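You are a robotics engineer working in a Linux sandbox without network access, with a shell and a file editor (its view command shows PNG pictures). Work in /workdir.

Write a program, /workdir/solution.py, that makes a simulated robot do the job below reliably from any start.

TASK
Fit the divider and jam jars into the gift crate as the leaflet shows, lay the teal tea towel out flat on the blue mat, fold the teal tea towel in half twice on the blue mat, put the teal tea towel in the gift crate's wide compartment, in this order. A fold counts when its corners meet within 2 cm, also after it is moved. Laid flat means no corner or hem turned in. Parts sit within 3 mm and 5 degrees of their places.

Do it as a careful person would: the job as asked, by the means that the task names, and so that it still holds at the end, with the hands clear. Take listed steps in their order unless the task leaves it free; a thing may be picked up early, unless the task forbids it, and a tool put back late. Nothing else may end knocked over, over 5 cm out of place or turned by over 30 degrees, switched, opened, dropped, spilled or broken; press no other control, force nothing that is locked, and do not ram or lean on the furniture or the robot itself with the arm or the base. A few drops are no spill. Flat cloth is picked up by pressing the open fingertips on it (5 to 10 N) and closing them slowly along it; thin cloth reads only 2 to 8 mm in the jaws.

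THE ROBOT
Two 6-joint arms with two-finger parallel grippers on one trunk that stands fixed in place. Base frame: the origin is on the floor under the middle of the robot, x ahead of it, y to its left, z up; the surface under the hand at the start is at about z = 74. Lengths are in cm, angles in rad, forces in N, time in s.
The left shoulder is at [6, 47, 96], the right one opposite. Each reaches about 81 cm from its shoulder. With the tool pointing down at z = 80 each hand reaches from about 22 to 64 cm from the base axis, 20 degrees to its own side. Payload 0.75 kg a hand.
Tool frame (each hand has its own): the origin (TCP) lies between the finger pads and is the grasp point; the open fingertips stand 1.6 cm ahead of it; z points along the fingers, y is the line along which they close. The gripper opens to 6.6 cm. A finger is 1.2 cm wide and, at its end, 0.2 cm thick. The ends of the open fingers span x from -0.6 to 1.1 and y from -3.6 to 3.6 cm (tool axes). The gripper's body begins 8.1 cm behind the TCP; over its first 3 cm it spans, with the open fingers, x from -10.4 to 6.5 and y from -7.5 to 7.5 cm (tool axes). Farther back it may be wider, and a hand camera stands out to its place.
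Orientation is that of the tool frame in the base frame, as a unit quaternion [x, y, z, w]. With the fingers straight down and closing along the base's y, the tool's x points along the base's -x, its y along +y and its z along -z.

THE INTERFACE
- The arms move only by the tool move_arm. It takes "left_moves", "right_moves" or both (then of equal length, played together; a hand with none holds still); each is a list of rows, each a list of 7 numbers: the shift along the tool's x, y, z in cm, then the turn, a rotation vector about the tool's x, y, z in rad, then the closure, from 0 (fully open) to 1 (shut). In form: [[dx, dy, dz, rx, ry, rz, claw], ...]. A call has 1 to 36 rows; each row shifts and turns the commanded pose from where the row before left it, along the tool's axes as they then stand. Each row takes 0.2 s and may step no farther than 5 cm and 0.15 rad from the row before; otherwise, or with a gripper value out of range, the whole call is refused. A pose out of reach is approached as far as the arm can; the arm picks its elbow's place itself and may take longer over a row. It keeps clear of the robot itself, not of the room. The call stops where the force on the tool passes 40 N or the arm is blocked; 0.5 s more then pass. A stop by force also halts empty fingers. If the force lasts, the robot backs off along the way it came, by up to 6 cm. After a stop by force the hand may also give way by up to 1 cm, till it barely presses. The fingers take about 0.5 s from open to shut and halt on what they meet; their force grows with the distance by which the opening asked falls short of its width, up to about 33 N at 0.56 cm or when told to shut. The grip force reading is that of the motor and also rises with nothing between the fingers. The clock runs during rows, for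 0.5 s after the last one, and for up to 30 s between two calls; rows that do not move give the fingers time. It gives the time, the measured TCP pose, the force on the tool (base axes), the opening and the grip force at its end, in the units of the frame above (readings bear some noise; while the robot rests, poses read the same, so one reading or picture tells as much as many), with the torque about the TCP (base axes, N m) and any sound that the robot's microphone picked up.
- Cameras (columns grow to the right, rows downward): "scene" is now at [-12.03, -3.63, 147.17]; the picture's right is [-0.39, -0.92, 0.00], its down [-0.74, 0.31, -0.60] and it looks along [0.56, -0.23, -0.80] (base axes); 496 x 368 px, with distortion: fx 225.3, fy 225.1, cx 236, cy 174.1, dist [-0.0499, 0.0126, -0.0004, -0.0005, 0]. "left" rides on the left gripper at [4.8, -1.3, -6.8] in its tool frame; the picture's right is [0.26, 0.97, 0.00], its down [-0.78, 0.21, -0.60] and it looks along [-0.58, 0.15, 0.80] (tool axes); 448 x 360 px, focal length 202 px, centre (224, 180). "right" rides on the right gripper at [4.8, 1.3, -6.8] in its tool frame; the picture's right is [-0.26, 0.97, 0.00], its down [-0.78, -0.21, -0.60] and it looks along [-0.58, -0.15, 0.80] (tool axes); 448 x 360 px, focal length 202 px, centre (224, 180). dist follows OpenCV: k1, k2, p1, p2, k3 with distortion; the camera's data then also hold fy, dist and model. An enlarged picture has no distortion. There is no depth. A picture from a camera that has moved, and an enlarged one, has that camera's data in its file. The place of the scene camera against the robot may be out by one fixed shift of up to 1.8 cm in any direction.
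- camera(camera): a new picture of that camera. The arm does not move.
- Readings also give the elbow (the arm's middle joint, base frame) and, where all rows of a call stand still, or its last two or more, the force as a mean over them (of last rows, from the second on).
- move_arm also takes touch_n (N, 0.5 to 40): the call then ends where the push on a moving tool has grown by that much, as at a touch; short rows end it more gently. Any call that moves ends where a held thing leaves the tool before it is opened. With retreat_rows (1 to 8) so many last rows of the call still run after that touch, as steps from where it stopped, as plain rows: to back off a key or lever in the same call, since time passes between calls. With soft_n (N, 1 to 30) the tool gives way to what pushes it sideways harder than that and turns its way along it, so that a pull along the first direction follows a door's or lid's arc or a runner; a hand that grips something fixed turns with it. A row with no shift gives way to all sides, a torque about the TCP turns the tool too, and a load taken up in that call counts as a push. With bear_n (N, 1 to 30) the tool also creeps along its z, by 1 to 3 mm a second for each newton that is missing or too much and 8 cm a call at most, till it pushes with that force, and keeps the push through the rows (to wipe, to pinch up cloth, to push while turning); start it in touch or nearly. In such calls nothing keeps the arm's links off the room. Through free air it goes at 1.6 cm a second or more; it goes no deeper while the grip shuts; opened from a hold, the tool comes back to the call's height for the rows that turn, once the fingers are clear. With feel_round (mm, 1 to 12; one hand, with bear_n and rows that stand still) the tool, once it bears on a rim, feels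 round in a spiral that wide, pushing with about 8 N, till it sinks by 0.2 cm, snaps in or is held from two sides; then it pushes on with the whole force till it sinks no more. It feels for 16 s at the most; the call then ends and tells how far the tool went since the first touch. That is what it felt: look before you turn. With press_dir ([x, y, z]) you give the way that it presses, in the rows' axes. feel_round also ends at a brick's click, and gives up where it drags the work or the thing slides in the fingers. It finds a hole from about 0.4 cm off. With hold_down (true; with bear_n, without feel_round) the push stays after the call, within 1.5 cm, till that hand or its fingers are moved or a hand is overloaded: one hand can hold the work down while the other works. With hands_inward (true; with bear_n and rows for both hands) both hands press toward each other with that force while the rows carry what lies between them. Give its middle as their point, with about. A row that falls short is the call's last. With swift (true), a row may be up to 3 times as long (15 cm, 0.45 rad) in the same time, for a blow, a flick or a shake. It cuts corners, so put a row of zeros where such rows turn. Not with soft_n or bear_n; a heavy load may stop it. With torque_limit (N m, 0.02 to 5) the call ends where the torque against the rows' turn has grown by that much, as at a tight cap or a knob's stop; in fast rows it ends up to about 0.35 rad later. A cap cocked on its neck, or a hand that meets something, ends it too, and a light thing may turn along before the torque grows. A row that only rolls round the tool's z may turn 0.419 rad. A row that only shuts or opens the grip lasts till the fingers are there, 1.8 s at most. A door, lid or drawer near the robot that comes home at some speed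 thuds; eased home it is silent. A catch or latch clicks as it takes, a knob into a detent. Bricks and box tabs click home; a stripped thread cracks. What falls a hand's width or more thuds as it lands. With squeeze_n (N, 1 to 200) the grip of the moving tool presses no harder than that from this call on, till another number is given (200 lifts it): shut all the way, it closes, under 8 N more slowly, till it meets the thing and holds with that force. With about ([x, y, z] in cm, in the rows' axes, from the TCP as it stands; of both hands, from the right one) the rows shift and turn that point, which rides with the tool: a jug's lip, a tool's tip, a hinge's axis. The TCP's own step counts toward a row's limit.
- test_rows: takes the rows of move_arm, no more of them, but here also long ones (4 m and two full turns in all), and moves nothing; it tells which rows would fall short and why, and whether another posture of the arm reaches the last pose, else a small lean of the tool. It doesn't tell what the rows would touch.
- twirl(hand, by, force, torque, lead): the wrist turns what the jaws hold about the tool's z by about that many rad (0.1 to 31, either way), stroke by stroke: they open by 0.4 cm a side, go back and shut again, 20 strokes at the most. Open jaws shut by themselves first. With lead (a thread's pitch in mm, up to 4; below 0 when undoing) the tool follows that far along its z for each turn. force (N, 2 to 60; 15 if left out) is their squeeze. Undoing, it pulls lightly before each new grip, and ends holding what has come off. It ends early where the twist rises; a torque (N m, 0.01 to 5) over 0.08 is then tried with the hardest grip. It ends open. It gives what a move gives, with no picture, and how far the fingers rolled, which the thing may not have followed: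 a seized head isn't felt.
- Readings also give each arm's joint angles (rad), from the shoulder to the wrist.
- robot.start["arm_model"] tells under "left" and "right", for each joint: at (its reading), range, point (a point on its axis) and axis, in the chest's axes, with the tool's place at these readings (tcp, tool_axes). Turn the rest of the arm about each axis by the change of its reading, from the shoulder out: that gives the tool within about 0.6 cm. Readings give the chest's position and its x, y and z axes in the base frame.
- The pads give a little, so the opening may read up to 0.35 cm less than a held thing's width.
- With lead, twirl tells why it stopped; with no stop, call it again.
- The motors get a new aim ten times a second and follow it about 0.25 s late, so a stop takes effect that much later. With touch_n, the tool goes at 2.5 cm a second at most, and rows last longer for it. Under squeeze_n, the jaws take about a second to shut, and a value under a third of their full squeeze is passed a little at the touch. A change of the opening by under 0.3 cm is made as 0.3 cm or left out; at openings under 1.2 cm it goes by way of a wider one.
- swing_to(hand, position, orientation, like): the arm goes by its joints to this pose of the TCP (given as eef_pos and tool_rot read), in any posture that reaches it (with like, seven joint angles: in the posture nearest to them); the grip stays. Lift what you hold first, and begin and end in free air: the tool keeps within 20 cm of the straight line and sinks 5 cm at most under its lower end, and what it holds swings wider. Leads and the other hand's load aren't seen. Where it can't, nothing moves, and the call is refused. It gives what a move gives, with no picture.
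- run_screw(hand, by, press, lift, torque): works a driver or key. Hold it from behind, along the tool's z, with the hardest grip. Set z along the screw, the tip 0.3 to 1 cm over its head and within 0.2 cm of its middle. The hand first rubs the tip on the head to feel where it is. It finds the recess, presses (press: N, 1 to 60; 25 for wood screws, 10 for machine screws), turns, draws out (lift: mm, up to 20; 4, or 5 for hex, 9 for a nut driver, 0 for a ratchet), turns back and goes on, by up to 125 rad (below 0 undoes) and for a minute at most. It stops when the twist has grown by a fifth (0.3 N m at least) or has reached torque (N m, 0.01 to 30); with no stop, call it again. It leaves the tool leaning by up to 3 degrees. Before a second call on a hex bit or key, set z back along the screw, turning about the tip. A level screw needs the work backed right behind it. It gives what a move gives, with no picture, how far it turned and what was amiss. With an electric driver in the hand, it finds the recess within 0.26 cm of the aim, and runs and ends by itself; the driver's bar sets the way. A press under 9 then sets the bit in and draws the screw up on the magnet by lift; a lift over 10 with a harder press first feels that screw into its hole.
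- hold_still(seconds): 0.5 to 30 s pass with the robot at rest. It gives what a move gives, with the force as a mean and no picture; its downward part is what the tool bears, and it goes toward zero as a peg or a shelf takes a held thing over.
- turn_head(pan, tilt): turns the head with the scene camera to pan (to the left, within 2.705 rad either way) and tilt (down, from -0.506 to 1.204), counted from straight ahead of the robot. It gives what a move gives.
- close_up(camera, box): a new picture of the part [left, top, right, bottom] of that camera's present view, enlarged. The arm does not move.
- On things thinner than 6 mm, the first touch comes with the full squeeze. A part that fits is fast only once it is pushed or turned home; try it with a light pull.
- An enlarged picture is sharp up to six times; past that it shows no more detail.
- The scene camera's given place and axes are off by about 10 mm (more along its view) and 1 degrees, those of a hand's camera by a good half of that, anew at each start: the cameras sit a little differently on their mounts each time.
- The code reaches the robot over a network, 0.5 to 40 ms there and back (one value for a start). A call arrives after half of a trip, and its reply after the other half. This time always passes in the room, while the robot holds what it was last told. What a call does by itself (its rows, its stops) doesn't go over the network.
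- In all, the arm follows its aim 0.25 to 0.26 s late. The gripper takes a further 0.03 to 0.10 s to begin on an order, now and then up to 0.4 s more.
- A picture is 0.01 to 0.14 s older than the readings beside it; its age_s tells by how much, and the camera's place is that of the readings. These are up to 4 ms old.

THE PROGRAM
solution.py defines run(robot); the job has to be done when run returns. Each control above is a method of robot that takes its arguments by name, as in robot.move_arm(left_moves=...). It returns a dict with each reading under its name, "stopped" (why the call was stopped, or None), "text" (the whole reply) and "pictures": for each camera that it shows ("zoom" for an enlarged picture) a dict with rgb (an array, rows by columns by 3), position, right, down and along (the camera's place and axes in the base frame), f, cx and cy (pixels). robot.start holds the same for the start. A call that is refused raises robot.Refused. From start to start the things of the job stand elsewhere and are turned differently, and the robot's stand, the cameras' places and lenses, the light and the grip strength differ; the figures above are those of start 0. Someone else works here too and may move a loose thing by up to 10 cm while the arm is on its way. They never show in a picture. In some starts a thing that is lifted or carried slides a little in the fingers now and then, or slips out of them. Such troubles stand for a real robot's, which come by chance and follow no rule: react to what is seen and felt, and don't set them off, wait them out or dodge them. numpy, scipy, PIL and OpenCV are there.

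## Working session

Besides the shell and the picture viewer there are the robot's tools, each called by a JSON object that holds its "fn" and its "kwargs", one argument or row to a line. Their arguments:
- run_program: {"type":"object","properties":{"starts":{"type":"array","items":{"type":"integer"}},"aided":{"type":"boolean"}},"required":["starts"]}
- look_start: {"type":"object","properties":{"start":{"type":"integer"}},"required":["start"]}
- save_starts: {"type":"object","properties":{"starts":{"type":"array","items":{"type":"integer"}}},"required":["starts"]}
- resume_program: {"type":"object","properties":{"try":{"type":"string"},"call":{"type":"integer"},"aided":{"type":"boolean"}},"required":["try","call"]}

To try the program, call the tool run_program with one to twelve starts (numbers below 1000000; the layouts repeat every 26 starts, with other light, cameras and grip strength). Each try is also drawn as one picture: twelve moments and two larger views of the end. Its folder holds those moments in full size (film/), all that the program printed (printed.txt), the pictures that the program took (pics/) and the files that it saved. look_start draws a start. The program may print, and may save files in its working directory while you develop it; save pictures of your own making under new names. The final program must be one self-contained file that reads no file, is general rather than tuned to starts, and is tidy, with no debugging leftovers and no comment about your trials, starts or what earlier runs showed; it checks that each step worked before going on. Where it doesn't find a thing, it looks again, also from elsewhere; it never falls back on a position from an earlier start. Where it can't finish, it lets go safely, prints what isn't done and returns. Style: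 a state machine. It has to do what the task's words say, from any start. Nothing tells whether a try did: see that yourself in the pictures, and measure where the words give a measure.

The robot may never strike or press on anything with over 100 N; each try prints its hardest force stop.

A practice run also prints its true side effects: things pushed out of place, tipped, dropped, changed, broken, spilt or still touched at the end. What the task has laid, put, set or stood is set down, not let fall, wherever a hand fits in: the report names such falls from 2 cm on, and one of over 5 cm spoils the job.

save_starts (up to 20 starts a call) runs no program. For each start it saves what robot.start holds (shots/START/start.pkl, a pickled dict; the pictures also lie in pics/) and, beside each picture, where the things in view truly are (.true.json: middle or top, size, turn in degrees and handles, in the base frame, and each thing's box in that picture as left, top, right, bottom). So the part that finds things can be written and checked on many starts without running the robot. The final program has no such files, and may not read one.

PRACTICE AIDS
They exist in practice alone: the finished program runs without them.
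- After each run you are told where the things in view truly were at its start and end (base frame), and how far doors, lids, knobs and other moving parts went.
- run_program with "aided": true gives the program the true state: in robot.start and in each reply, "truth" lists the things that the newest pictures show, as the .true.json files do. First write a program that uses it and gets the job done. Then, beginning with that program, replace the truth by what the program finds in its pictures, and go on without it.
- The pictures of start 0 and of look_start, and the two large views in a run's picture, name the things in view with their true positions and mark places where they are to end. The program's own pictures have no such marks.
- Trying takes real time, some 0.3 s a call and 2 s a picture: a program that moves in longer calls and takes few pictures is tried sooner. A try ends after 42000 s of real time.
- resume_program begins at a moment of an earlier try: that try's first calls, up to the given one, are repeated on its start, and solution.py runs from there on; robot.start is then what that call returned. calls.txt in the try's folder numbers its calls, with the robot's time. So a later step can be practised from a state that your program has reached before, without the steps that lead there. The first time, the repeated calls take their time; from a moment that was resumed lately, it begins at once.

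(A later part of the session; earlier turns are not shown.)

```bash
cd /workdir; ls -R runs/004_start0; cat runs/004_start0/calls.txt; cut -c1-400 runs/004_start0/printed.txt | head -70; python3 -c "
import cv2,glob,numpy as np
fs=sorted(glob.glob('runs/004_start0/pics/*zoom*.png'))
for f in fs: print(f,cv2.imread(f).shape)
"
```

```text
runs/004_start0:
calls.txt
film
film.png
pics
printed.txt
solution.py

runs/004_start0/film:
00_0s.png
01_0s.png
02_0s.png
03_4s.png
04_4s.png
05_4s.png
06_4s.png
07_4s.png
08_4s.png
09_4s.png
10_4s.png
11_4s.png

runs/004_start0/pics:
000_left.json
000_left.png
000_right.json
000_right.png
000_scene.json
000_scene.png
003_scene.json
003_scene.png
004_zoom.json
004_zoom.png
005_zoom.json
005_zoom.png
006_zoom.json
006_zoom.png
007_zoom.json
007_zoom.png
008_zoom.json
008_zoom.png
009_zoom.json
009_zoom.png
1 2.9 s move_arm
2 4.1 s turn_head
3 4.1 s camera
4 4.1 s close_up
5 4.1 s close_up
6 4.2 s close_up
7 4.2 s close_up
8 4.2 s close_up
9 4.2 s close_up
10 4.2 s test_rows
['Refused', 'start']
time_s: 2.9
left_eef_pos: [29.26, 47.07, 102.47]
left_tool_rot: [0.003, 1.0, -0.004, -0.007]
left_ft_force: [10.1, 0.1, 1.4]
left_torque: [0.02, -0.38, 0.05]
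left_width: 6.59
left_finger_force: 0.0
left_joint angles: [-0.009, -0.401, 0.0, 2.089, 0.007, 1.468, -0.016]
left_elbow: [-0.19, 46.9, 125.9]
right_eef_pos: [36.34, -41.29, 111.1]
right_tool_rot: [-0.001, 1.0, -0.001, -0.006]
right_ft_force: [-6.0, -1.3, -5.2]
right_torque: [0.05, -0.34, 0.02]
right_width: 6.59
right_finger_force: 0.0
right_joint angles: [0.185, -0.148, 0.0, 1.567, 0.0, 1.735, 0.183]
right_elbow: [7.5, -46.69, 126.51]
left joints allow a turn about the tool's z of: [2.967, -2.967]
chest position: [0.01, 0.02, 96.0]
chest axes: [[1.0, 0.0, 0.0], [0.0, 1.0, 0.0], [0.0, 0.0, 1.0]]
head pan, tilt: [-0.396, 0.925]
dict_keys(['stopped', 'text', 'time_s', 'left_eef_pos', 'left_tool_rot', 'left_ft_force', 'left_torque', 'left_width', 'left_finger_force', 'left_joint angles', 'left_elbow', 'right_eef_pos', 'right_tool_rot', 'right_ft_force', 'right_torque', 'right_width', 'right_finger_force', 'right_joint angles', 'right_elbow', "left joints allow a turn about the tool's z of", 'chest position', 'chest axes', 
time_s: 4.1
left_eef_pos: [29.26, 47.18, 102.48]
left_tool_rot: [0.001, 1.0, -0.003, -0.007]
left_ft_force: [10.1, -1.0, 3.0]
left_torque: [0.08, -0.3, 0.03]
left_width: 6.59
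left_finger_force: 0.1
left_joint angles: [-0.014, -0.401, 0.0, 2.089, 0.007, 1.47, -0.017]
left_elbow: [-0.19, 46.9, 125.9]
right_eef_pos: [36.34, -41.29, 111.1]
right_tool_rot: [-0.001, 1.0, -0.001, -0.006]
right_ft_force: [-6.4, -1.1, -5.8]
right_torque: [0.0, -0.31, -0.02]
right_width: 6.59
right_finger_force: 0.0
right_joint angles: [0.185, -0.148, 0.0, 1.567, 0.0, 1.735, 0.183]
right_elbow: [7.5, -46.69, 126.51]
chest position: [0.01, 0.02, 96.0]
chest axes: [[1.0, 0.0, 0.0], [0.0, 1.0, 0.0], [0.0, 0.0, 1.0]]
head pan, tilt: [-0.202, 0.799] dict_keys([])
taken dict_keys(['stopped', 'text', 'taken', 'truth', 'pictures'])
3.72 times; it has an f, cx and cy of its own {'position': array([-10.54,  -2.09, 148.42]), 'right': array([-0.2011, -0.9796,  0.    ]), 'down': array([-0.702 ,  0.1441, -0.6975]), 'along': array([ 0.6833, -0.1402, -0.7166]), 'f': 837.1, 'cx': 247.7, 'cy': 350.3, 'age_s': 0.046, 'rgb': (369, 496, 3)}
4.83 times; it has an f, cx and cy of its own {'position': array([-10.54,  -2.09, 148.42]), 'right': array([-0.201 , -0.9796,  0.    ]), 'down': array([-0.702 ,  0.1441, -0.6975]), 'along': array([ 0.6833, -0.1402, -0.7166]), 'f': 1088.2, 'cx': -124.8, 'cy': 128.1, 'age_s': 0.033, 'rgb': (369, 496, 3)}
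3.67 times; it has an f, cx and cy of its own {'position': array([-10.54,  -2.09, 148.42]), 'right': array([-0.201 , -0.9796,  0.    ]), 'down': array([-0.702 ,  0.1441, -0.6975]), 'along': array([ 0.6833, -0.1402, -0.7166]), 'f': 826.0, 'cx': 570.5, 'cy': 41.2, 'age_s': 0.053, 'rgb': (369, 496, 3)}
2.12 times; it has an f, cx and cy of its own {'position': array([ 31.65, -39.95, 117.84]), 'right': array([ 0.2542,  0.9671, -0.0053]), 'down': array([ 0.7843, -0.2031,  0.5861]), 'along': array([ 0.5658, -0.1531, -0.8102]), 'f': 427.9, 'cx': 232.5, 'cy': 307.1, 'age_s': 0.024, 'rgb': (360, 448, 3)}
1.00 times; it has an f, cx and cy of its own {'position': array([ 31.65, -39.95, 117.84]), 'right': array([ 0.2542,  0.9671, -0.0053]), 'down': array([ 0.7843, -0.2031,  0.5861]), 'along': array([ 0.5658, -0.1531, -0.8102]), 'f': 202.1, 'cx': 224.0, 'cy': 180.0, 'age_s': 0.044, 'rgb': (360, 448, 3)}
3.20 times; it has an f, cx and cy of its own {'position': array([ 31.65, -39.95, 117.84]), 'right': array([ 0.2542,  0.9671, -0.0053]), 'down': array([ 0.7843, -0.2031,  0.5861]), 'along': array([ 0.5658, -0.1531, -0.8102]), 'f': 646.6, 'cx': 204.8, 'cy': 196.0, 'age_s': 0.031, 'rgb': (360, 448, 3)}
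{'stopped': None, 'text': 'left hand would fall short: row 2 (row 2: the arm is stretched; short by 24.8 cm and 0.0 rad; no clear posture reaches the last pose from here)', 'left hand would fall short': 'row 2 (row 2: the arm is stretched; short by 24.8 cm and 0.0 rad; no clear posture reaches the last pose from here)', 'truth': [{'name': 'crate divider', 'centre': [51.5, -46.5, 77.0], 'size': [1.
runs/004_start0/pics/004_zoom.png (369, 496, 3)
runs/004_start0/pics/005_zoom.png (369, 496, 3)
runs/004_start0/pics/006_zoom.png (369, 496, 3)
runs/004_start0/pics/007_zoom.png (360, 448, 3)
runs/004_start0/pics/008_zoom.png (360, 448, 3)
runs/004_start0/pics/009_zoom.png (360, 448, 3)
```

View /workdir/runs/004_start0/film.png

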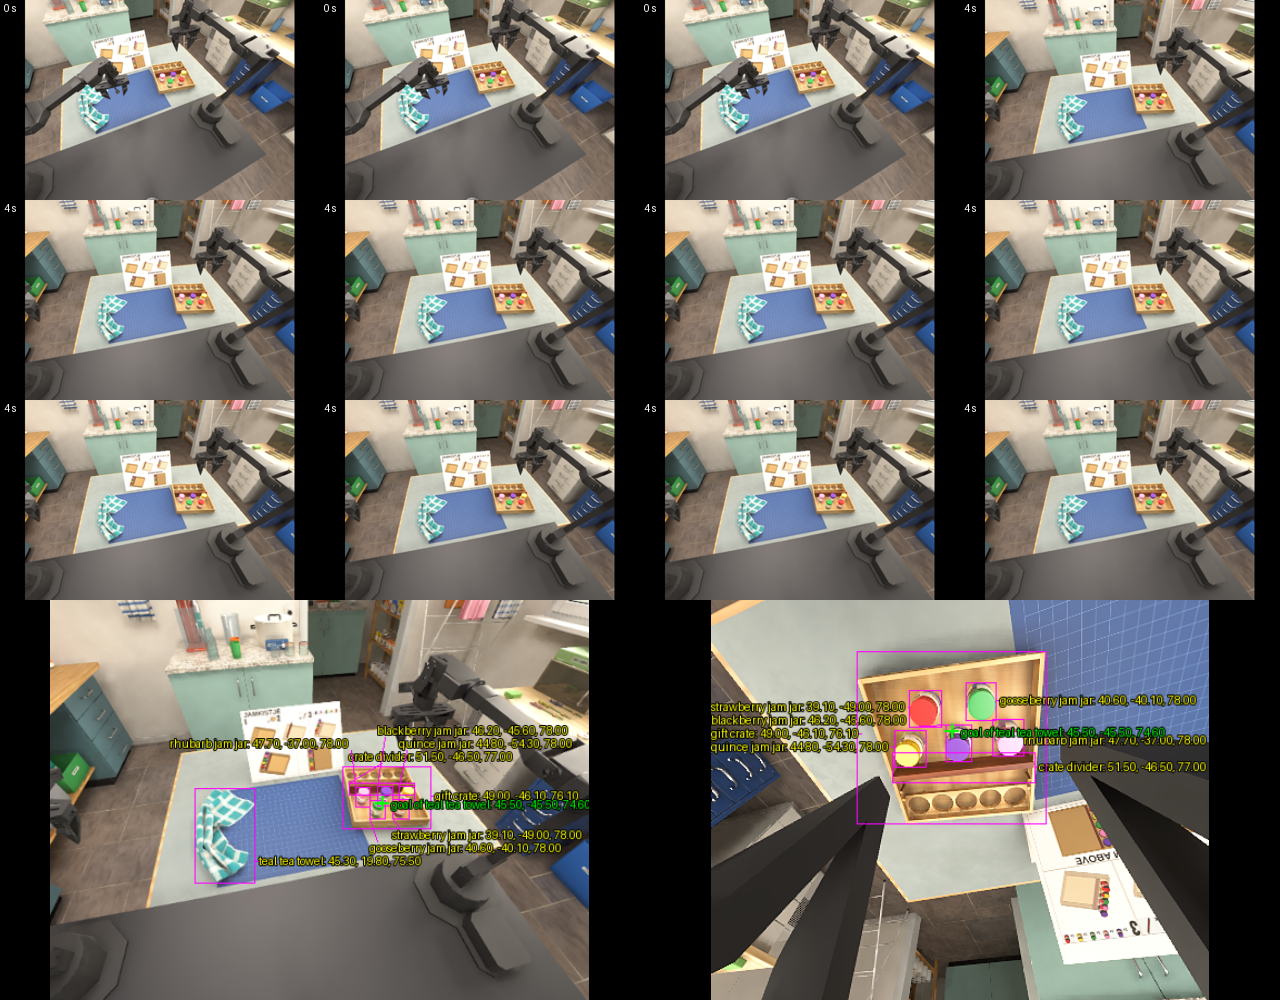

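```bash
cd /workdir; cat > tmp/mont.py <<'E'
import sys,cv2,numpy as np
# mont.py out cols scale files...
out,cols,sc=sys.argv[1],int(sys.argv[2]),float(sys.argv[3])
ims=[cv2.imread(f) for f in sys.argv[4:]]
ims=[cv2.resize(i,None,fx=sc,fy=sc,interpolation=cv2.INTER_CUBIC if sc>1 else cv2.INTER_AREA) for i in ims]
h=max(i.shape[0] for i in ims);w=max(i.shape[1] for i in ims)
rows=(len(ims)+cols-1)//cols
M=np.zeros((rows*h,cols*w,3),np.uint8)
for k,(i,f) in enumerate(zip(ims,sys.argv[4:])):
    r,c=divmod(k,cols);M[r*h:r*h+i.shape[0],c*w:c*w+i.shape[1]]=i
    cv2.putText(M,f.split('/')[-1][:-4],(c*w+2,r*h+12),0,0.4,(0,0,0),2);cv2.putText(M,f.split('/')[-1][:-4],(c*w+2,r*h+12),0,0.4,(0,255,255),1)
cv2.imwrite(out,M)
E
P=runs/004_start0/pics; python3 tmp/mont.py tmp/m.png 2 1.6 $P/004_zoom.png $P/006_zoom.png $P/007_zoom.png $P/009_zoom.png
```

```text
(no output)
```

View /workdir/tmp/m.png

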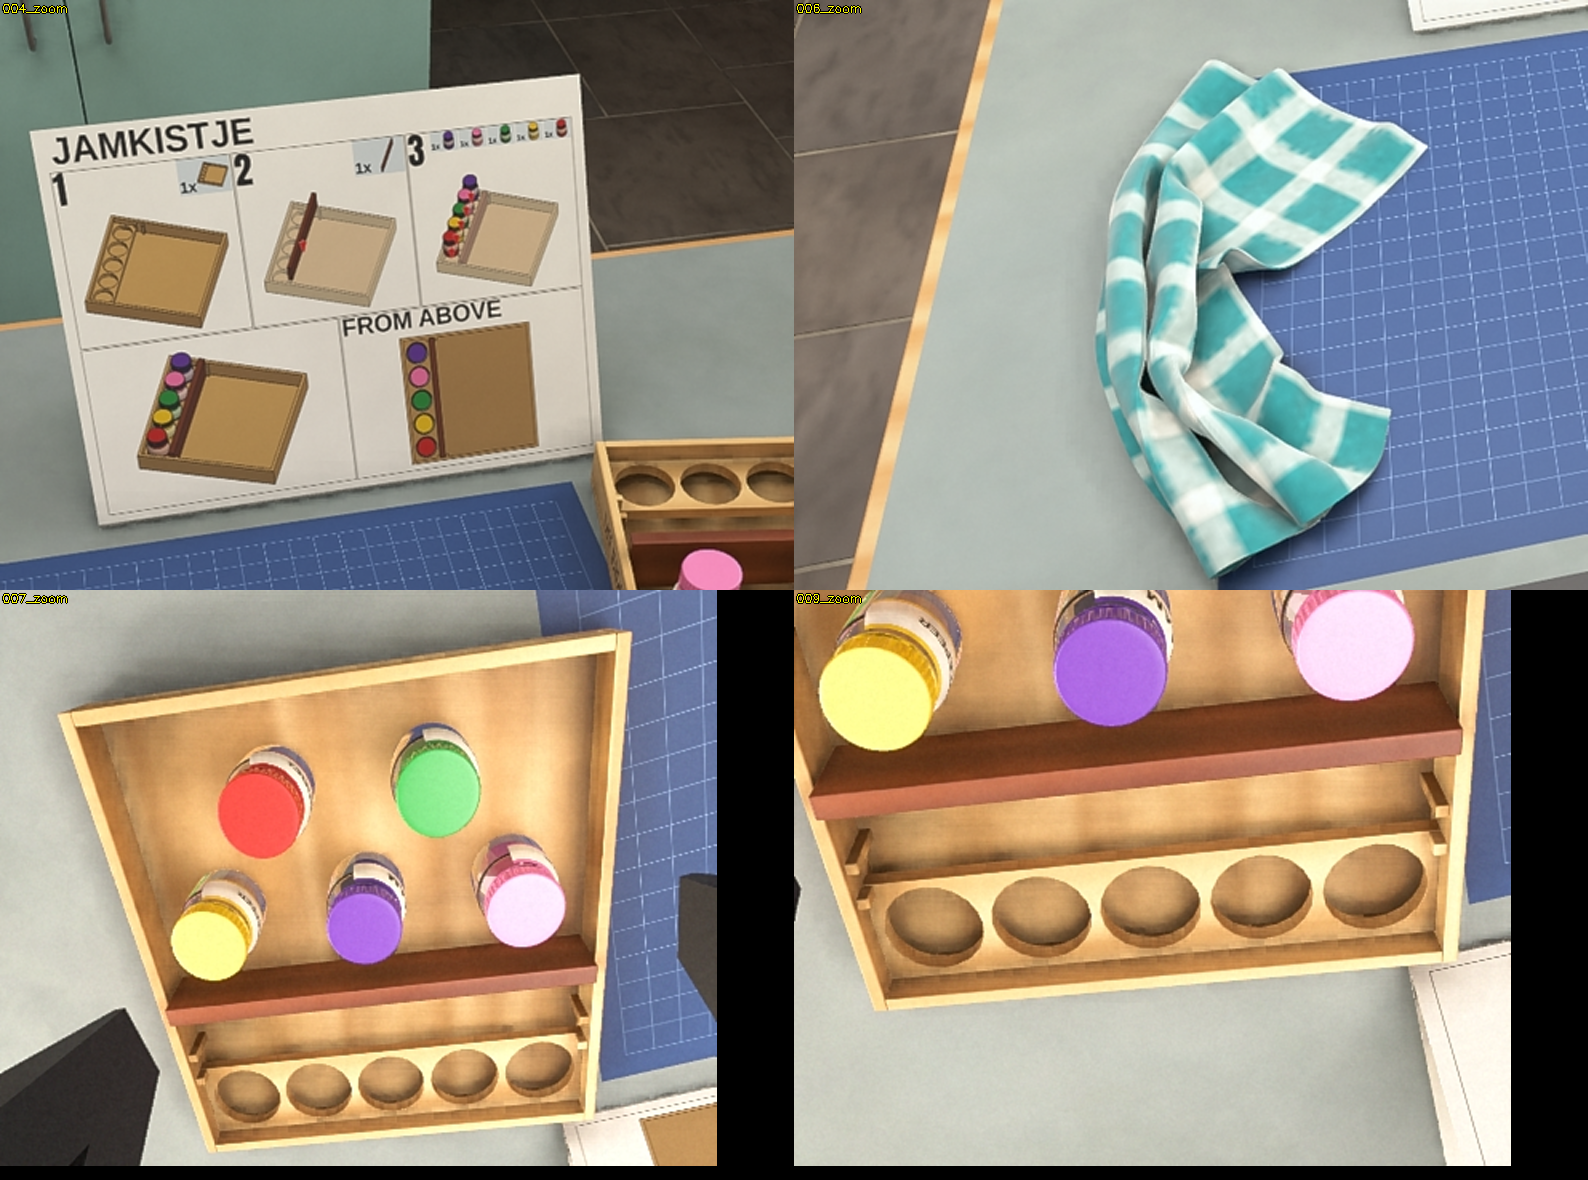

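```bash
cd /workdir; mkdir -p dev; cat > dev/exlib.py <<'E'
import numpy as np, pickle, time, os
from scipy.spatial.transform import Rotation as Rot
class Log:
    def __init__(s,robot):
        s.r=robot; s.start=robot.start; s.Refused=robot.Refused; s.f=open('log.pkl','wb'); s.n=0
        pickle.dump(('start',{},s.strip(robot.start),0),s.f)
    def strip(s,r):
        r=dict(r); r['pictures']={c:{k:v for k,v in p.items() if k!='rgb'} for c,p in r.get('pictures',{}).items()}; return r
    def __getattr__(s,name):
        def f(**k):
            t=time.time(); s.n+=1; r=getattr(s.r,name)(**k); pickle.dump((name,k,s.strip(r),time.time()-t),s.f); s.f.flush(); return r
        return f
def down(yaw,tilt=0,tdir=None):
    R=Rot.from_euler('z',yaw).as_matrix()@np.diag([-1.,1,-1])
    if tilt:
        tdir=yaw if tdir is None else tdir
        R=Rot.from_rotvec(tilt*np.array([np.sin(tdir),-np.cos(tdir),0])).as_matrix()@R
    return R
class Arm:
    def __init__(s,robot,side):
        s.r=robot;s.side=side;s.read(robot.start);s.cp=s.p.copy();s.cR=s.R.copy();s.claw=0
    def read(s,r):
        s.p=np.array(r[s.side+'_eef_pos']);s.R=Rot.from_quat(r[s.side+'_tool_rot']).as_matrix();s.last=r
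    def rows(s,p,R,claw=None,step=4,n=None):
        p=np.array(p,float);claw=s.claw if claw is None else claw
        rv=Rot.from_matrix(s.cR.T@R).as_rotvec()
        n=n or max(1,int(np.ceil(max(np.linalg.norm(p-s.cp)/step,np.linalg.norm(rv)/0.14))))
        d=(p-s.cp)/n;out=[]
        for i in range(n):
            out.append([*(s.cR.T@d),*(rv/n),claw]);s.cR=s.cR@Rot.from_rotvec(rv/n).as_matrix()
        s.cp=p;s.claw=claw
        return [[float(x) for x in o] for o in out]
    def go(s,p,R,claw=None,step=4,n=None,**k):
        rows=s.rows(p,R,claw,step,n)
        for i in range(0,len(rows),36):
            r=s.r.move_arm(**{s.side+'_moves':rows[i:i+36]},**k)
        s.read(r);return r
    def show(s,tag=''):
        print(tag,'cmd',s.cp.round(2),'err',(s.p-s.cp).round(2),np.degrees(Rot.from_matrix(s.R@s.cR.T).as_rotvec()).round(2),'F',s.last[s.side+'_ft_force'],s.last['stopped'])
E
cat > dev/e1.py <<'E'
def run(robot):
    robot=Log(robot); print(os.getcwd())
    R=Arm(robot,'right');L=Arm(robot,'left')
    L.go([30,47,102],down(0))
    for i in range(3): R.go(R.cp,R.cR);R.show('still')
    R.go([42,-46,95],down(0));R.show('a');robot.camera(camera='right')
    for i in range(3): R.go(R.cp,R.cR);R.show('still')
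    for ax in range(3):
        for d in [.1,.1,.1,.1,-.1,-.1,-.1,-.1,-.1,-.1]:
            R.go(R.cp+d*np.eye(3)[ax],R.cR);R.show('small')
    for d in [.3,.6,.9,1.2,.9,.6,.3,0]:
        R.go(R.cp,down(np.radians(d)));R.show('yaw')
    for p,y,t in [([42,-46,95],0,-.5),([52,-46,95],0,-.6),([50,-46,90],np.pi/2,-.4),([50,-46,90],2.8,-.4),([50,-46,100],1.4,0),([50,-46,100],0,0),([50,-46,90],-np.pi/2,-.4),([50,-46,90],-2.8,0),([50,-46,100],-1.4,0),([45,-46,110],0,-.5)]:
        R.go(p,down(y,t));R.show('pose');robot.camera(camera='right')
    R.go([40,-10,100],down(.6,-.5));R.show('pose');robot.camera(camera='right')
    for c in [0,.3,.6,1]:
        R.go([40,-20,85],down(.6,0),c); R.go(R.cp,R.cR,c,n=3);print(R.last['right_width']);robot.camera(camera='right')
    robot.close_up(camera='right',box=[164,110,284,206])
    print('done')
E
cat dev/exlib.py dev/e1.py > solution.py
```

```text
(no output)
```

{"fn": "run_program", "kwargs": {
  "starts": [0],
  "aided": true
}}

```text
start 0: the program ran to its end; ended at 71 s after 82 calls; force stops 0; side effects: none; picture: runs/005_start0/film.png
truly, at the start (base frame, cm): crate divider middle [51.5, -46.5, 77.0], turned 170.0 degrees; strawberry jam jar middle [39.1, -49.0, 78.0], turned 170.0 degrees; quince jam jar middle [44.8, -54.3, 78.0], turned 170.0 degrees; gooseberry jam jar middle [40.6, -40.1, 78.0], turned 170.0 degrees; rhubarb jam jar middle [47.7, -37.0, 78.0], turned 170.0 degrees; blackberry jam jar middle [46.2, -45.6, 78.0], turned 170.0 degrees; teal tea towel middle [45.3, 19.8, 75.5], its own corners [[56.1, 5.2, 74.1], [66.2, 19.0, 74.1], [25.9, 18.1, 74.1], [34.6, 8.8, 74.1]], 37% lying open; blue mat top [45.0, -7.0, 74.0], turned -90.0 degrees; gift crate's wide compartment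 top [45.5, -45.5, 74.6], turned 170.0 degrees; gift crate middle [49.0, -46.1, 76.1], turned 170.0 degrees
truly, at the end (base frame, cm): crate divider middle [51.5, -46.5, 77.0], turned 170.0 degrees; strawberry jam jar middle [39.1, -49.0, 78.0], turned 170.0 degrees; quince jam jar middle [44.8, -54.3, 78.0], turned 170.0 degrees; gooseberry jam jar middle [40.6, -40.1, 78.0], turned 170.0 degrees; rhubarb jam jar middle [47.7, -37.0, 78.0], turned 170.0 degrees; blackberry jam jar middle [46.2, -45.6, 78.0], turned 170.0 degrees; teal tea towel middle [45.3, 19.8, 75.5], its own corners [[56.1, 5.2, 74.1], [66.2, 19.0, 74.1], [25.9, 18.1, 74.1], [34.6, 8.8, 74.1]], 37% lying open; blue mat top [45.0, -7.0, 74.0], turned -90.0 degrees; gift crate's wide compartment top [45.5, -45.5, 74.6], turned 170.0 degrees; gift crate middle [49.0, -46.1, 76.1], turned 170.0 degrees; jam gift leaflet middle [78.0, -15.4, 87.3], turned -90.0 degrees
 [ 41.8 -46.2  95.4] err [-0.05  0.01 -0.71] [0.11 0.92 0.23] F [-0.1, 0.8, -5.3] None
small cmd [ 41.8 -46.2  95.3] err [-0.05  0.01 -0.61] [0.11 0.92 0.23] F [4.9, 1.2, -2.2] None
small cmd [ 41.8 -46.2  95.2] err [-0.05  0.01 -0.51] [0.11 0.92 0.23] F [7.0, 0.7, 0.0] None
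small cmd [ 41.8 -46.2  95.1] err [ 0.    0.02 -0.41] [0.11 0.8  0.23] F [7.4, 0.4, 1.1] None
small cmd [ 41.8 -46.2  95. ] err [ 0.07  0.02 -0.3 ] [0.11 0.57 0.23] F [7.7, -0.5, 1.8] None
small cmd [ 41.8 -46.2  94.9] err [ 0.11  0.02 -0.21] [0.11 0.46 0.23] F [10.6, 0.8, 4.1] None
small cmd [ 41.8 -46.2  94.8] err [ 0.12  0.02 -0.11] [0.11 0.46 0.23] F [8.5, 0.3, 2.2] None
yaw cmd [ 41.8 -46.2  94.8] err [ 0.11  0.02 -0.11] [ 0.11  0.46 -0.07] F [7.4, 0.7, 2.2] None
yaw cmd [ 41.8 -46.2  94.8] err [ 0.11  0.02 -0.11] [ 0.11  0.34 -0.14] F [7.3, -0.3, 1.5] None
yaw cmd [ 41.8 -46.2  94.8] err [ 0.11  0.02 -0.11] [ 0.11  0.34 -0.44] F [7.0, -0.2, 0.9] None
yaw cmd [ 41.8 -46.2  94.8] err [ 0.11  0.02 -0.11] [ 0.11  0.46 -0.51] F [3.1, -0.3, -0.1] None
yaw cmd [ 41.8 -46.2  94.8] err [ 0.11  0.02 -0.11] [ 0.11  0.46 -0.21] F [2.1, 0.8, -0.1] None
yaw cmd [ 41.8 -46.2  94.8] err [ 0.11  0.02 -0.11] [0.11 0.46 0.09] F [4.6, 1.1, 1.3] None
yaw cmd [ 41.8 -46.2  94.8] err [ 0.11  0.02 -0.11] [0.11 0.34 0.16] F [7.8, 0.7, 2.5] None
yaw cmd [ 41.8 -46.2  94.8] err [ 0.11  0.02 -0.11] [0.11 0.34 0.46] F [6.0, 0.6, 3.0] None
pose cmd [ 42. -46.  95.] err [-0.13 -0.06  0.07] [ 0.06 -0.41  0.22] F [-15.4, -2.1, -3.3] None
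pose cmd [ 52. -46.  95.] err [-0.62  0.05 -0.06] [ 0.11 -0.3  -0.03] F [-27.4, 0.9, -4.5] None
pose cmd [ 50. -46.  90.] err [-0.42 -0.04 -1.09] [-0.16  1.09 -0.72] F [17.3, 3.2, -0.8] None
pose cmd [ 50. -46.  90.] err [-0.52  0.09 -0.85] [-0.1   0.7  -0.21] F [6.9, 1.3, -4.6] None
pose cmd [ 50. -46. 100.] err [-0.7   0.04  0.  ] [-0.12 -0.4   0.45] F [-16.2, -1.2, -5.9] None
pose cmd [ 50. -46. 100.] err [-0.66 -0.02 -0.01] [-0.11 -0.23  0.34] F [-3.9, -0.3, 1.7] None
pose cmd [ 50. -46.  90.] err [-0.35  0.04  0.34] [-0.33 -0.86  0.57] F [4.4, -0.5, 4.8] None
pose cmd [ 50. -46.  90.] err [-0.75 -0.08 -0.16] [ 0.6  -0.13  0.24] F [-13.8, -1.4, -3.2] None
pose cmd [ 50. -46. 100.] err [-0.64 -0.02 -1.49] [ 0.01  1.79 -0.45] F [-2.3, -1.0, -8.0] None
pose cmd [ 45. -46. 110.] err [-0.11 -0.04 -1.54] [ -2.56  -3.91 -10.96] F [-20.8, 0.4, -11.4] None
pose cmd [ 40. -10. 100.] err [  6.26 -15.7    1.56] [ -2.2   -4.48 -25.43] F [-25.1, -12.5, -10.0] None
6.59
4.61
2.59
0.0
done
```

```bash
cd /workdir; D=$(ls -d runs/* | tail -1); echo $D; ls $D; cat $D/printed.txt; ls $D/pics | grep png | tr '\n' ' '
```

```text
runs/005_start0
calls.txt
film
film.png
log.pkl
pics
printed.txt
solution.py
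/workdir/runs/005_start0
still cmd [ 36.36 -41.29 111.1 ] err [-0.02  0.    0.  ] [0. 0. 0.] F [-5.9, -0.5, -6.0] None
still cmd [ 36.36 -41.29 111.1 ] err [-0.02  0.    0.  ] [0. 0. 0.] F [-6.5, -0.8, -6.6] None
still cmd [ 36.36 -41.29 111.1 ] err [-0.02  0.    0.  ] [0. 0. 0.] F [-5.1, -0.5, -6.0] None
a cmd [ 42. -46.  95.] err [0.21 0.11 0.62] [ 0.11 -0.69  0.23] F [2.1, 0.0, 5.9] None
still cmd [ 42. -46.  95.] err [0.23 0.12 0.54] [ 0.11 -0.69  0.23] F [1.9, 0.5, 7.1] None
still cmd [ 42. -46.  95.] err [0.23 0.12 0.54] [ 0.11 -0.69  0.23] F [3.4, 1.2, 5.6] None
still cmd [ 42. -46.  95.] err [0.23 0.12 0.54] [ 0.11 -0.69  0.23] F [3.1, 1.6, 6.2] None
small cmd [ 42.1 -46.   95. ] err [0.14 0.12 0.45] [ 0.11 -0.57  0.23] F [-0.5, 1.1, 5.0] None
small cmd [ 42.2 -46.   95. ] err [0.02 0.06 0.38] [ 0.11 -0.34  0.23] F [-2.7, 1.0, 2.5] None
small cmd [ 42.3 -46.   95. ] err [-0.06  0.1   0.28] [ 0.11 -0.23  0.23] F [-7.2, 0.0, -0.2] None
small cmd [ 42.4 -46.   95. ] err [-0.17  0.05  0.12] [0.11 0.   0.23] F [-10.1, 1.2, -1.1] None
small cmd [ 42.3 -46.   95. ] err [-0.07  0.04  0.1 ] [0.11 0.   0.23] F [-4.9, 0.8, 1.1] None
small cmd [ 42.2 -46.   95. ] err [0.03 0.04 0.1 ] [0.11 0.   0.23] F [0.4, 0.0, 2.5] None
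small cmd [ 42.1 -46.   95. ] err [0.15 0.04 0.1 ] [ 0.11 -0.11  0.23] F [6.1, 0.8, 4.1] None
small cmd [ 42. -46.  95.] err [0.2  0.03 0.05] [0.11 0.   0.23] F [8.2, 0.0, 4.7] None
small cmd [ 41.9 -46.   95. ] err [ 0.15  0.04 -0.08] [0.11 0.34 0.23] F [9.5, -0.3, 3.6] None
small cmd [ 41.8 -46.   95. ] err [ 0.17  0.02 -0.2 ] [0.11 0.34 0.11] F [9.3, 1.3, 3.3] None
small cmd [ 41.8 -45.9  95. ] err [ 0.14 -0.08 -0.23] [0.11 0.46 0.11] F [11.2, -0.1, 3.8] None
small cmd [ 41.8 -45.8  95. ] err [ 0.15 -0.14 -0.23] [0.11 0.34 0.23] F [11.1, -0.6, 3.6] None
small cmd [ 41.8 -45.7  95. ] err [ 0.07 -0.11 -0.3 ] [0.11 0.46 0.23] F [10.3, -0.1, 3.3] None
small cmd [ 41.8 -45.6  95. ] err [ 0.08 -0.06 -0.3 ] [0.11 0.46 0.23] F [7.6, -0.5, 1.1] None
small cmd [ 41.8 -45.7  95. ] err [ 0.08  0.04 -0.3 ] [0.11 0.46 0.23] F [5.2, 0.3, -0.9] None
small cmd [ 41.8 -45.8  95. ] err [ 0.08  0.14 -0.3 ] [0.11 0.46 0.23] F [7.3, -0.1, 0.6] None
small cmd [ 41.8 -45.9  95. ] err [ 0.09  0.11 -0.29] [0.11 0.46 0.11] F [6.8, 1.5, 0.1] None
small cmd [ 41.8 -46.   95. ] err [ 0.08  0.13 -0.31] [0.11 0.46 0.11] F [9.6, 0.1, 0.3] None
small cmd [ 41.8 -46.1  95. ] err [ 0.1  0.1 -0.3] [0.11 0.46 0.11] F [11.5, 1.1, 2.7] None
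small cmd [ 41.8 -46.2  95. ] err [ 0.08  0.04 -0.3 ] [0.11 0.46 0.11] F [10.8, 1.3, 2.0] None
small cmd [ 41.8 -46.2  95.1] err [ 0.08  0.03 -0.4 ] [0.11 0.46 0.11] F [7.3, 1.4, -0.1] None
small cmd [ 41.8 -46.2  95.2] err [ 0.07  0.01 -0.5 ] [0.11 0.57 0.23] F [6.0, 1.7, -2.3] None
small cmd [ 41.8 -46.2  95.3] err [ 0.02  0.01 -0.61] [0.11 0.69 0.23] F [5.0, 1.7, -3.1] None
small cmd [ 41.8 -46.2  95.4] err [-0.05  0.01 -0.71] [0.11 0.92 0.23] F [-0.1, 0.8, -5.3] None
small cmd [ 41.8 -46.2  95.3] err [-0.05  0.01 -0.61] [0.11 0.92 0.23] F [4.9, 1.2, -2.2] None
small cmd [ 41.8 -46.2  95.2] err [-0.05  0.01 -0.51] [0.11 0.92 0.23] F [7.0, 0.7, 0.0] None
small cmd [ 41.8 -46.2  95.1] err [ 0.    0.02 -0.41] [0.11 0.8  0.23] F [7.4, 0.4, 1.1] None
small cmd [ 41.8 -46.2  95. ] err [ 0.07  0.02 -0.3 ] [0.11 0.57 0.23] F [7.7, -0.5, 1.8] None
small cmd [ 41.8 -46.2  94.9] err [ 0.11  0.02 -0.21] [0.11 0.46 0.23] F [10.6, 0.8, 4.1] None
small cmd [ 41.8 -46.2  94.8] err [ 0.12  0.02 -0.11] [0.11 0.46 0.23] F [8.5, 0.3, 2.2] None
yaw cmd [ 41.8 -46.2  94.8] err [ 0.11  0.02 -0.11] [ 0.11  0.46 -0.07] F [7.4, 0.7, 2.2] None
yaw cmd [ 41.8 -46.2  94.8] err [ 0.11  0.02 -0.11] [ 0.11  0.34 -0.14] F [7.3, -0.3, 1.5] None
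yaw cmd [ 41.8 -46.2  94.8] err [ 0.11  0.02 -0.11] [ 0.11  0.34 -0.44] F [7.0, -0.2, 0.9] None
yaw cmd [ 41.8 -46.2  94.8] err [ 0.11  0.02 -0.11] [ 0.11  0.46 -0.51] F [3.1, -0.3, -0.1] None
yaw cmd [ 41.8 -46.2  94.8] err [ 0.11  0.02 -0.11] [ 0.11  0.46 -0.21] F [2.1, 0.8, -0.1] None
yaw cmd [ 41.8 -46.2  94.8] err [ 0.11  0.02 -0.11] [0.11 0.46 0.09] F [4.6, 1.1, 1.3] None
yaw cmd [ 41.8 -46.2  94.8] err [ 0.11  0.02 -0.11] [0.11 0.34 0.16] F [7.8, 0.7, 2.5] None
yaw cmd [ 41.8 -46.2  94.8] err [ 0.11  0.02 -0.11] [0.11 0.34 0.46] F [6.0, 0.6, 3.0] None
pose cmd [ 42. -46.  95.] err [-0.13 -0.06  0.07] [ 0.06 -0.41  0.22] F [-15.4, -2.1, -3.3] None
pose cmd [ 52. -46.  95.] err [-0.62  0.05 -0.06] [ 0.11 -0.3  -0.03] F [-27.4, 0.9, -4.5] None
pose cmd [ 50. -46.  90.] err [-0.42 -0.04 -1.09] [-0.16  1.09 -0.72] F [17.3, 3.2, -0.8] None
pose cmd [ 50. -46.  90.] err [-0.52  0.09 -0.85] [-0.1   0.7  -0.21] F [6.9, 1.3, -4.6] None
pose cmd [ 50. -46. 100.] err [-0.7   0.04  0.  ] [-0.12 -0.4   0.45] F [-16.2, -1.2, -5.9] None
pose cmd [ 50. -46. 100.] err [-0.66 -0.02 -0.01] [-0.11 -0.23  0.34] F [-3.9, -0.3, 1.7] None
pose cmd [ 50. -46.  90.] err [-0.35  0.04  0.34] [-0.33 -0.86  0.57] F [4.4, -0.5, 4.8] None
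pose cmd [ 50. -46.  90.] err [-0.75 -0.08 -0.16] [ 0.6  -0.13  0.24] F [-13.8, -1.4, -3.2] None
pose cmd [ 50. -46. 100.] err [-0.64 -0.02 -1.49] [ 0.01  1.79 -0.45] F [-2.3, -1.0, -8.0] None
pose cmd [ 45. -46. 110.] err [-0.11 -0.04 -1.54] [ -2.56  -3.91 -10.96] F [-20.8, 0.4, -11.4] None
pose cmd [ 40. -10. 100.] err [  6.26 -15.7    1.56] [ -2.2   -4.48 -25.43] F [-25.1, -12.5, -10.0] None
6.59
4.61
2.59
0.0
done
000_left.png 000_right.png 000_scene.png 007_right.png 056_right.png 058_right.png 061_right.png 063_right.png 066_right.png 068_right.png 071_right.png 073_right.png 076_right.png 078_right.png 080_right.png 084_right.png 087_right.png 091_right.png 094_right.png 095_zoom.png 
```

```bash
cd /workdir; P=runs/005_start0/pics; python3 tmp/mont.py tmp/m.png 4 0.9 $P/007_right.png $P/05[68]_right.png $P/06*_right.png $P/07*_right.png $P/08*right.png $P/09*.png; python3 - <<'E'
import pickle,numpy as np
f=open('runs/005_start0/log.pkl','rb');L=[]
while True:
    try:L.append(pickle.load(f))
    except EOFError:break
for n,k,r,t in L[-21:-10]:
    if n=='move_arm': print(r['right_joint angles'],r['right_eef_pos'],[(a,b) for a,b in r.items() if a not in L[0][2] and a!='truth'],round(t,2))
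    else: print(n,round(t,2))
E
```

```text
[0.017, 0.349, 0.0, 1.646, 0.01, 1.143, 2.806] [49.25, -46.08, 89.84] [("right joints allow a turn about the tool's z of", [0.175, -5.76])] 1.37
camera 0.38
[0.021, 0.291, 0.0, 1.433, 0.003, 1.449, 1.429] [49.36, -46.02, 98.51] [("right joints allow a turn about the tool's z of", [1.571, -4.363])] 1.41
camera 0.5
[0.002, 0.421, 0.0, 0.96, 0.056, 2.189, 0.223] [44.89, -46.04, 108.46] [('right hand out of reach, approached as far as the arm can', 'row 10 (row 10: joint 5 at its end (1 is at the shoulder); short by 0.6 cm and 0.07 rad)'), ("right joints allow a turn about the tool's z of", [2.793, -3.142])] 1.32
camera 0.3
[0.456, 0.733, 0.0, 0.661, 0.089, 2.187, 0.349] [46.26, -25.7, 101.56] [('right hand out of reach, approached as far as the arm can', 'row 6 (row 6: joint 5 at its end (1 is at the shoulder); short by 1.0 cm and 0.017 rad)'), ("right joints allow a turn about the tool's z of", [2.618, -3.316])] 0.92
camera 0.32
[0.349, 0.272, 0.0, 1.906, -0.089, 0.948, 0.241] [42.98, -35.08, 86.25] [("right joints allow a turn about the tool's z of", [2.793, -3.316])] 0.83
[0.347, 0.271, 0.0, 1.913, -0.091, 0.939, 0.241] [42.97, -35.19, 86.18] [('left_mean force', [9.68, -0.63, 1.45]), ('right_mean force', [13.53, 5.86, -2.42]), ("right joints allow a turn about the tool's z of", [2.793, -3.316])] 0.71
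camera 0.3
```

View /workdir/tmp/m.png

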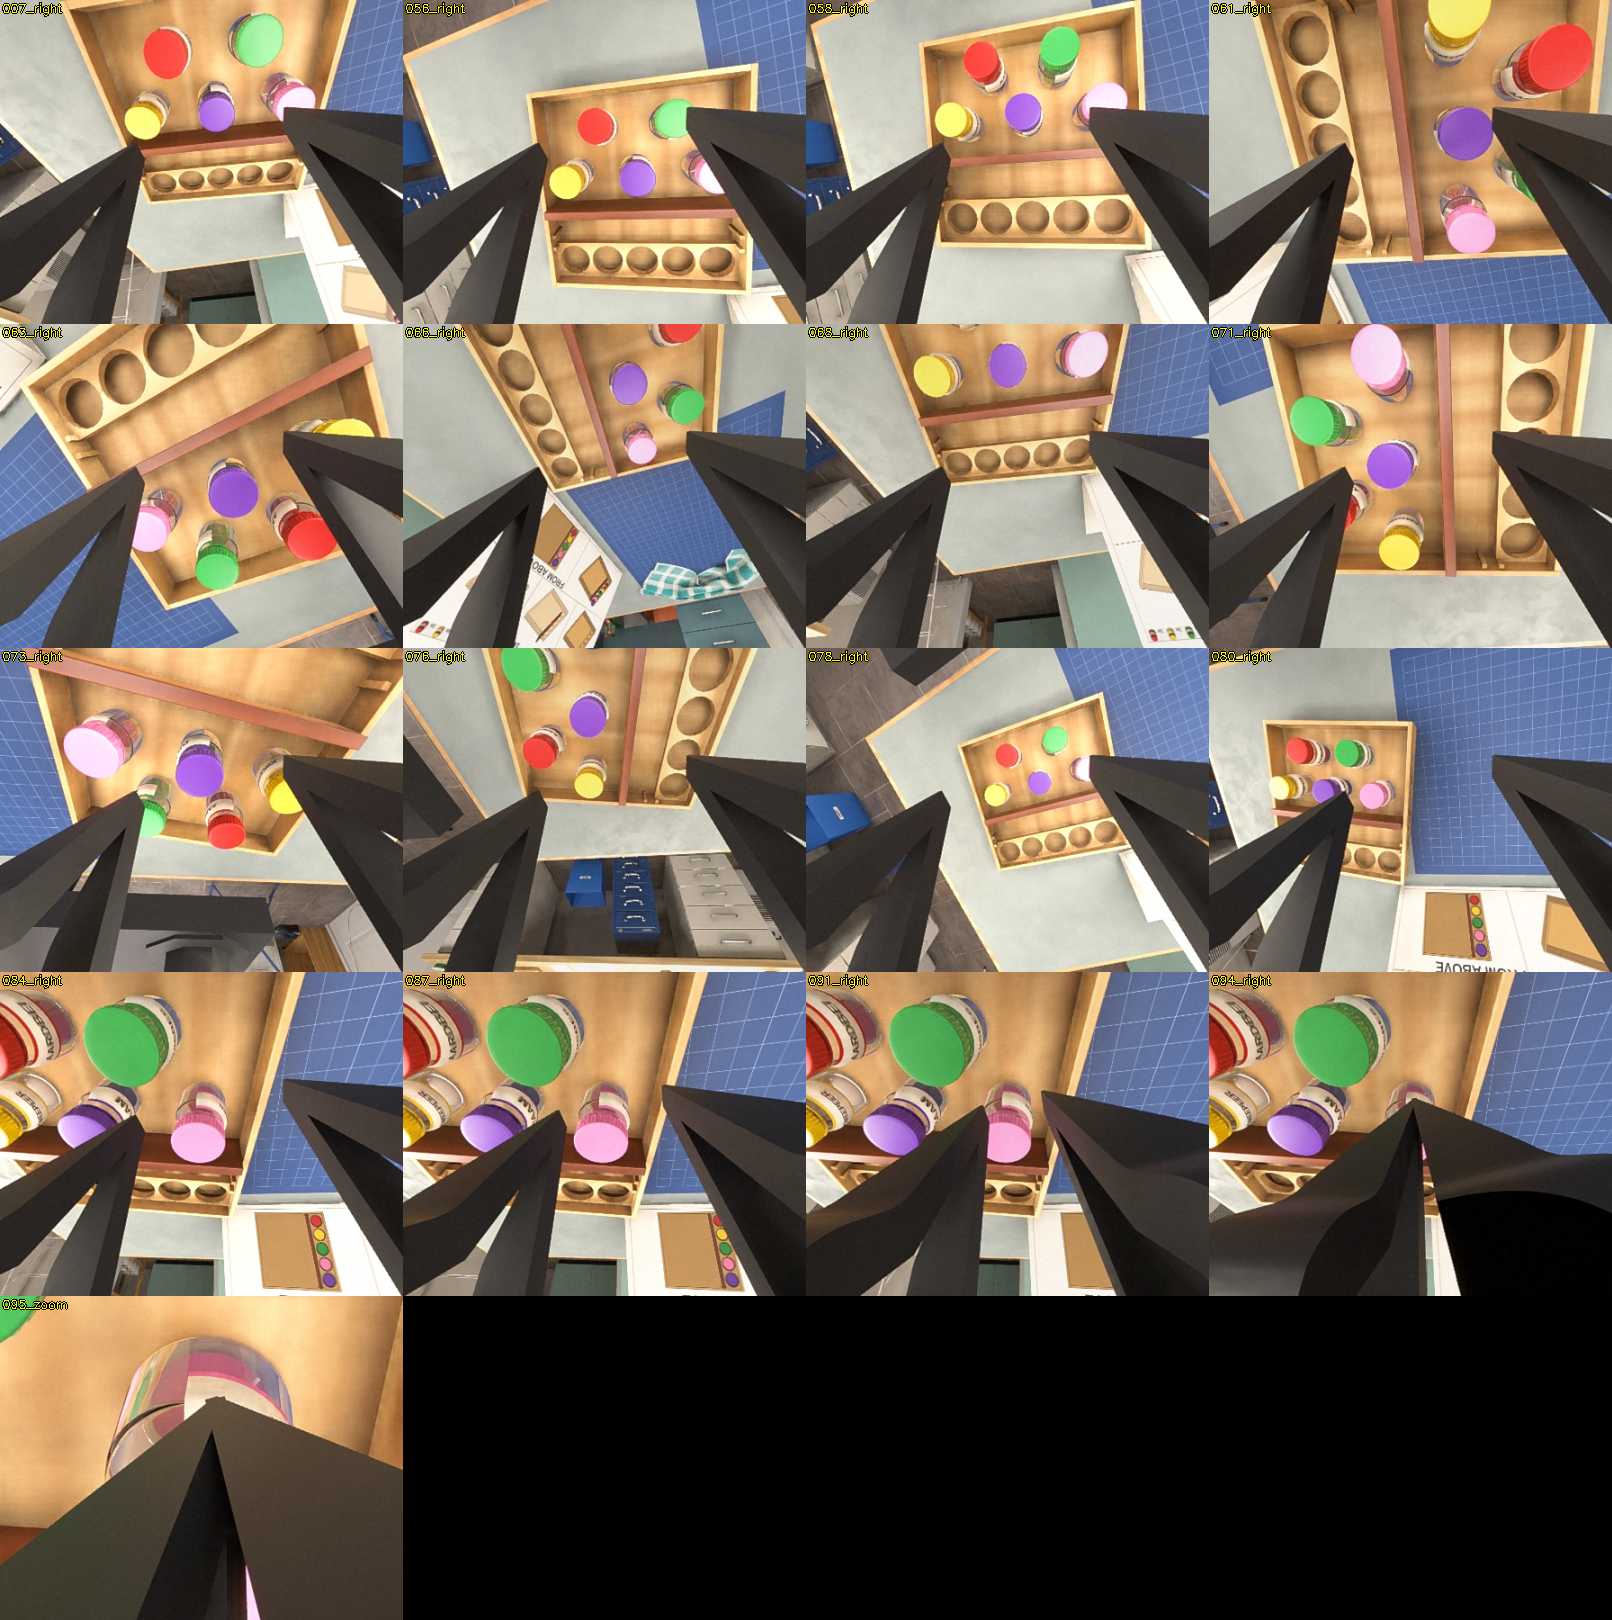

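```bash
cd /workdir; cat > dev/util.py <<'E'
import pickle,json,glob,os,numpy as np,cv2
from scipy.spatial.transform import Rotation as Rot
np.set_printoptions(precision=2,suppress=True,linewidth=170)
def readlog(run):
    f=open(run+'/log.pkl','rb');L=[]
    while True:
        try:L.append(pickle.load(f))
        except Exception:break
    return L
def loadpic(f):
    p=json.load(open(f[:-4]+'.json'))
    p={k:(np.array(v,float) if isinstance(v,list) else v) for k,v in p.items()}
    p['rgb']=cv2.imread(f)[:,:,::-1].copy();return p
def pics(run):
    """pictures with the last readings before them"""
    L=readlog(run);fs=[f for f in sorted(glob.glob(run+'/pics/*.png'),key=lambda f:int(os.path.basename(f).split('_')[0])) if not os.path.basename(f).startswith('000')]
    out=[];last=L[0][2];i=0
    for n,k,r,t in L[1:]:
        if 'right_eef_pos' in r:last=r
        if r.get('pictures'):
            p=loadpic(fs[i]);p['file']=fs[i];p['state']=last;p['cam']=k.get('camera');p['truth']=r.get('truth');i+=1;out.append(p)
    return out
E
cat > dev/ba1.py <<'E'
from util import *
from scipy.optimize import least_squares
from scipy.ndimage import map_coordinates
P=[p for p in pics('runs/005_start0') if 'zoom' not in p['file']][:13]
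Rc=Rot.from_euler('z',170,degrees=True).as_matrix();tc=np.array([49,-46.1,74])
J={'red':(9.25+1,4.5),'yellow':(2.75,8.8),'green':(10.25-1+0,-4.5),'pink':(2.75,-8.8),'purple':(2.8,0)}
T={'red':[39.1,-49.0],'yellow':[44.8,-54.3],'green':[40.6,-40.1],'pink':[47.7,-37],'purple':[46.2,-45.6]}
for k in T: print(k,Rc.T@(np.array([*T[k],81.4])-tc))
def cam(p):
    R=np.stack([p['right'],p['down'],p['along']],1);return Rc.T@R,Rc.T@(p['position']-tc)
def proj(p,R,t,X):
    c=(X-t)@R;return np.stack([p['cx']+p['f']*c[:,0]/c[:,2],p['cy']+p['f']*c[:,1]/c[:,2]],1)
ims=[]
for p in P[:12]:
    R,t=cam(p);im=p['rgb'][:,:,::-1].copy()
    for hx,hy in [(14.75,14.2),(14.05,13.5)]:
        c=np.array([[hx,hy,4.2],[-hx,hy,4.2],[-hx,-hy,4.2],[hx,-hy,4.2],[hx,hy,4.2]])
        X=np.concatenate([np.linspace(c[i],c[i+1],40) for i in range(4)]);X=X[((X-t)@R)[:,2]>1]
        for u in proj(p,R,t,X):cv2.circle(im,tuple(np.clip(u,-999,999).astype(int).tolist()),1,(255,0,0),-1)
    for k in T:
        u=proj(p,R,t,(Rc.T@(np.array([*T[k],81.4])-tc))[None])[0];cv2.circle(im,tuple(u.astype(int).tolist()),2,(0,0,0),-1)
    ims.append(im)
cv2.imwrite('tmp/m.png',cv2.resize(np.vstack([np.hstack(ims[i:i+4]) for i in (0,4,8)]),None,fx=.7,fy=.7,interpolation=cv2.INTER_AREA))
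E
PYTHONPATH=dev python3 dev/ba1.py
```

```text
Traceback (most recent call last):
  File "/workdir/dev/ba1.py", line 1, in <module>
    from util import *
  File "/workdir/dev/util.py", line 1, in <module>
    import pickle,json,glob,os,numpy as np,cv2
ModuleNotFoundError: No module named 'cv2'
```

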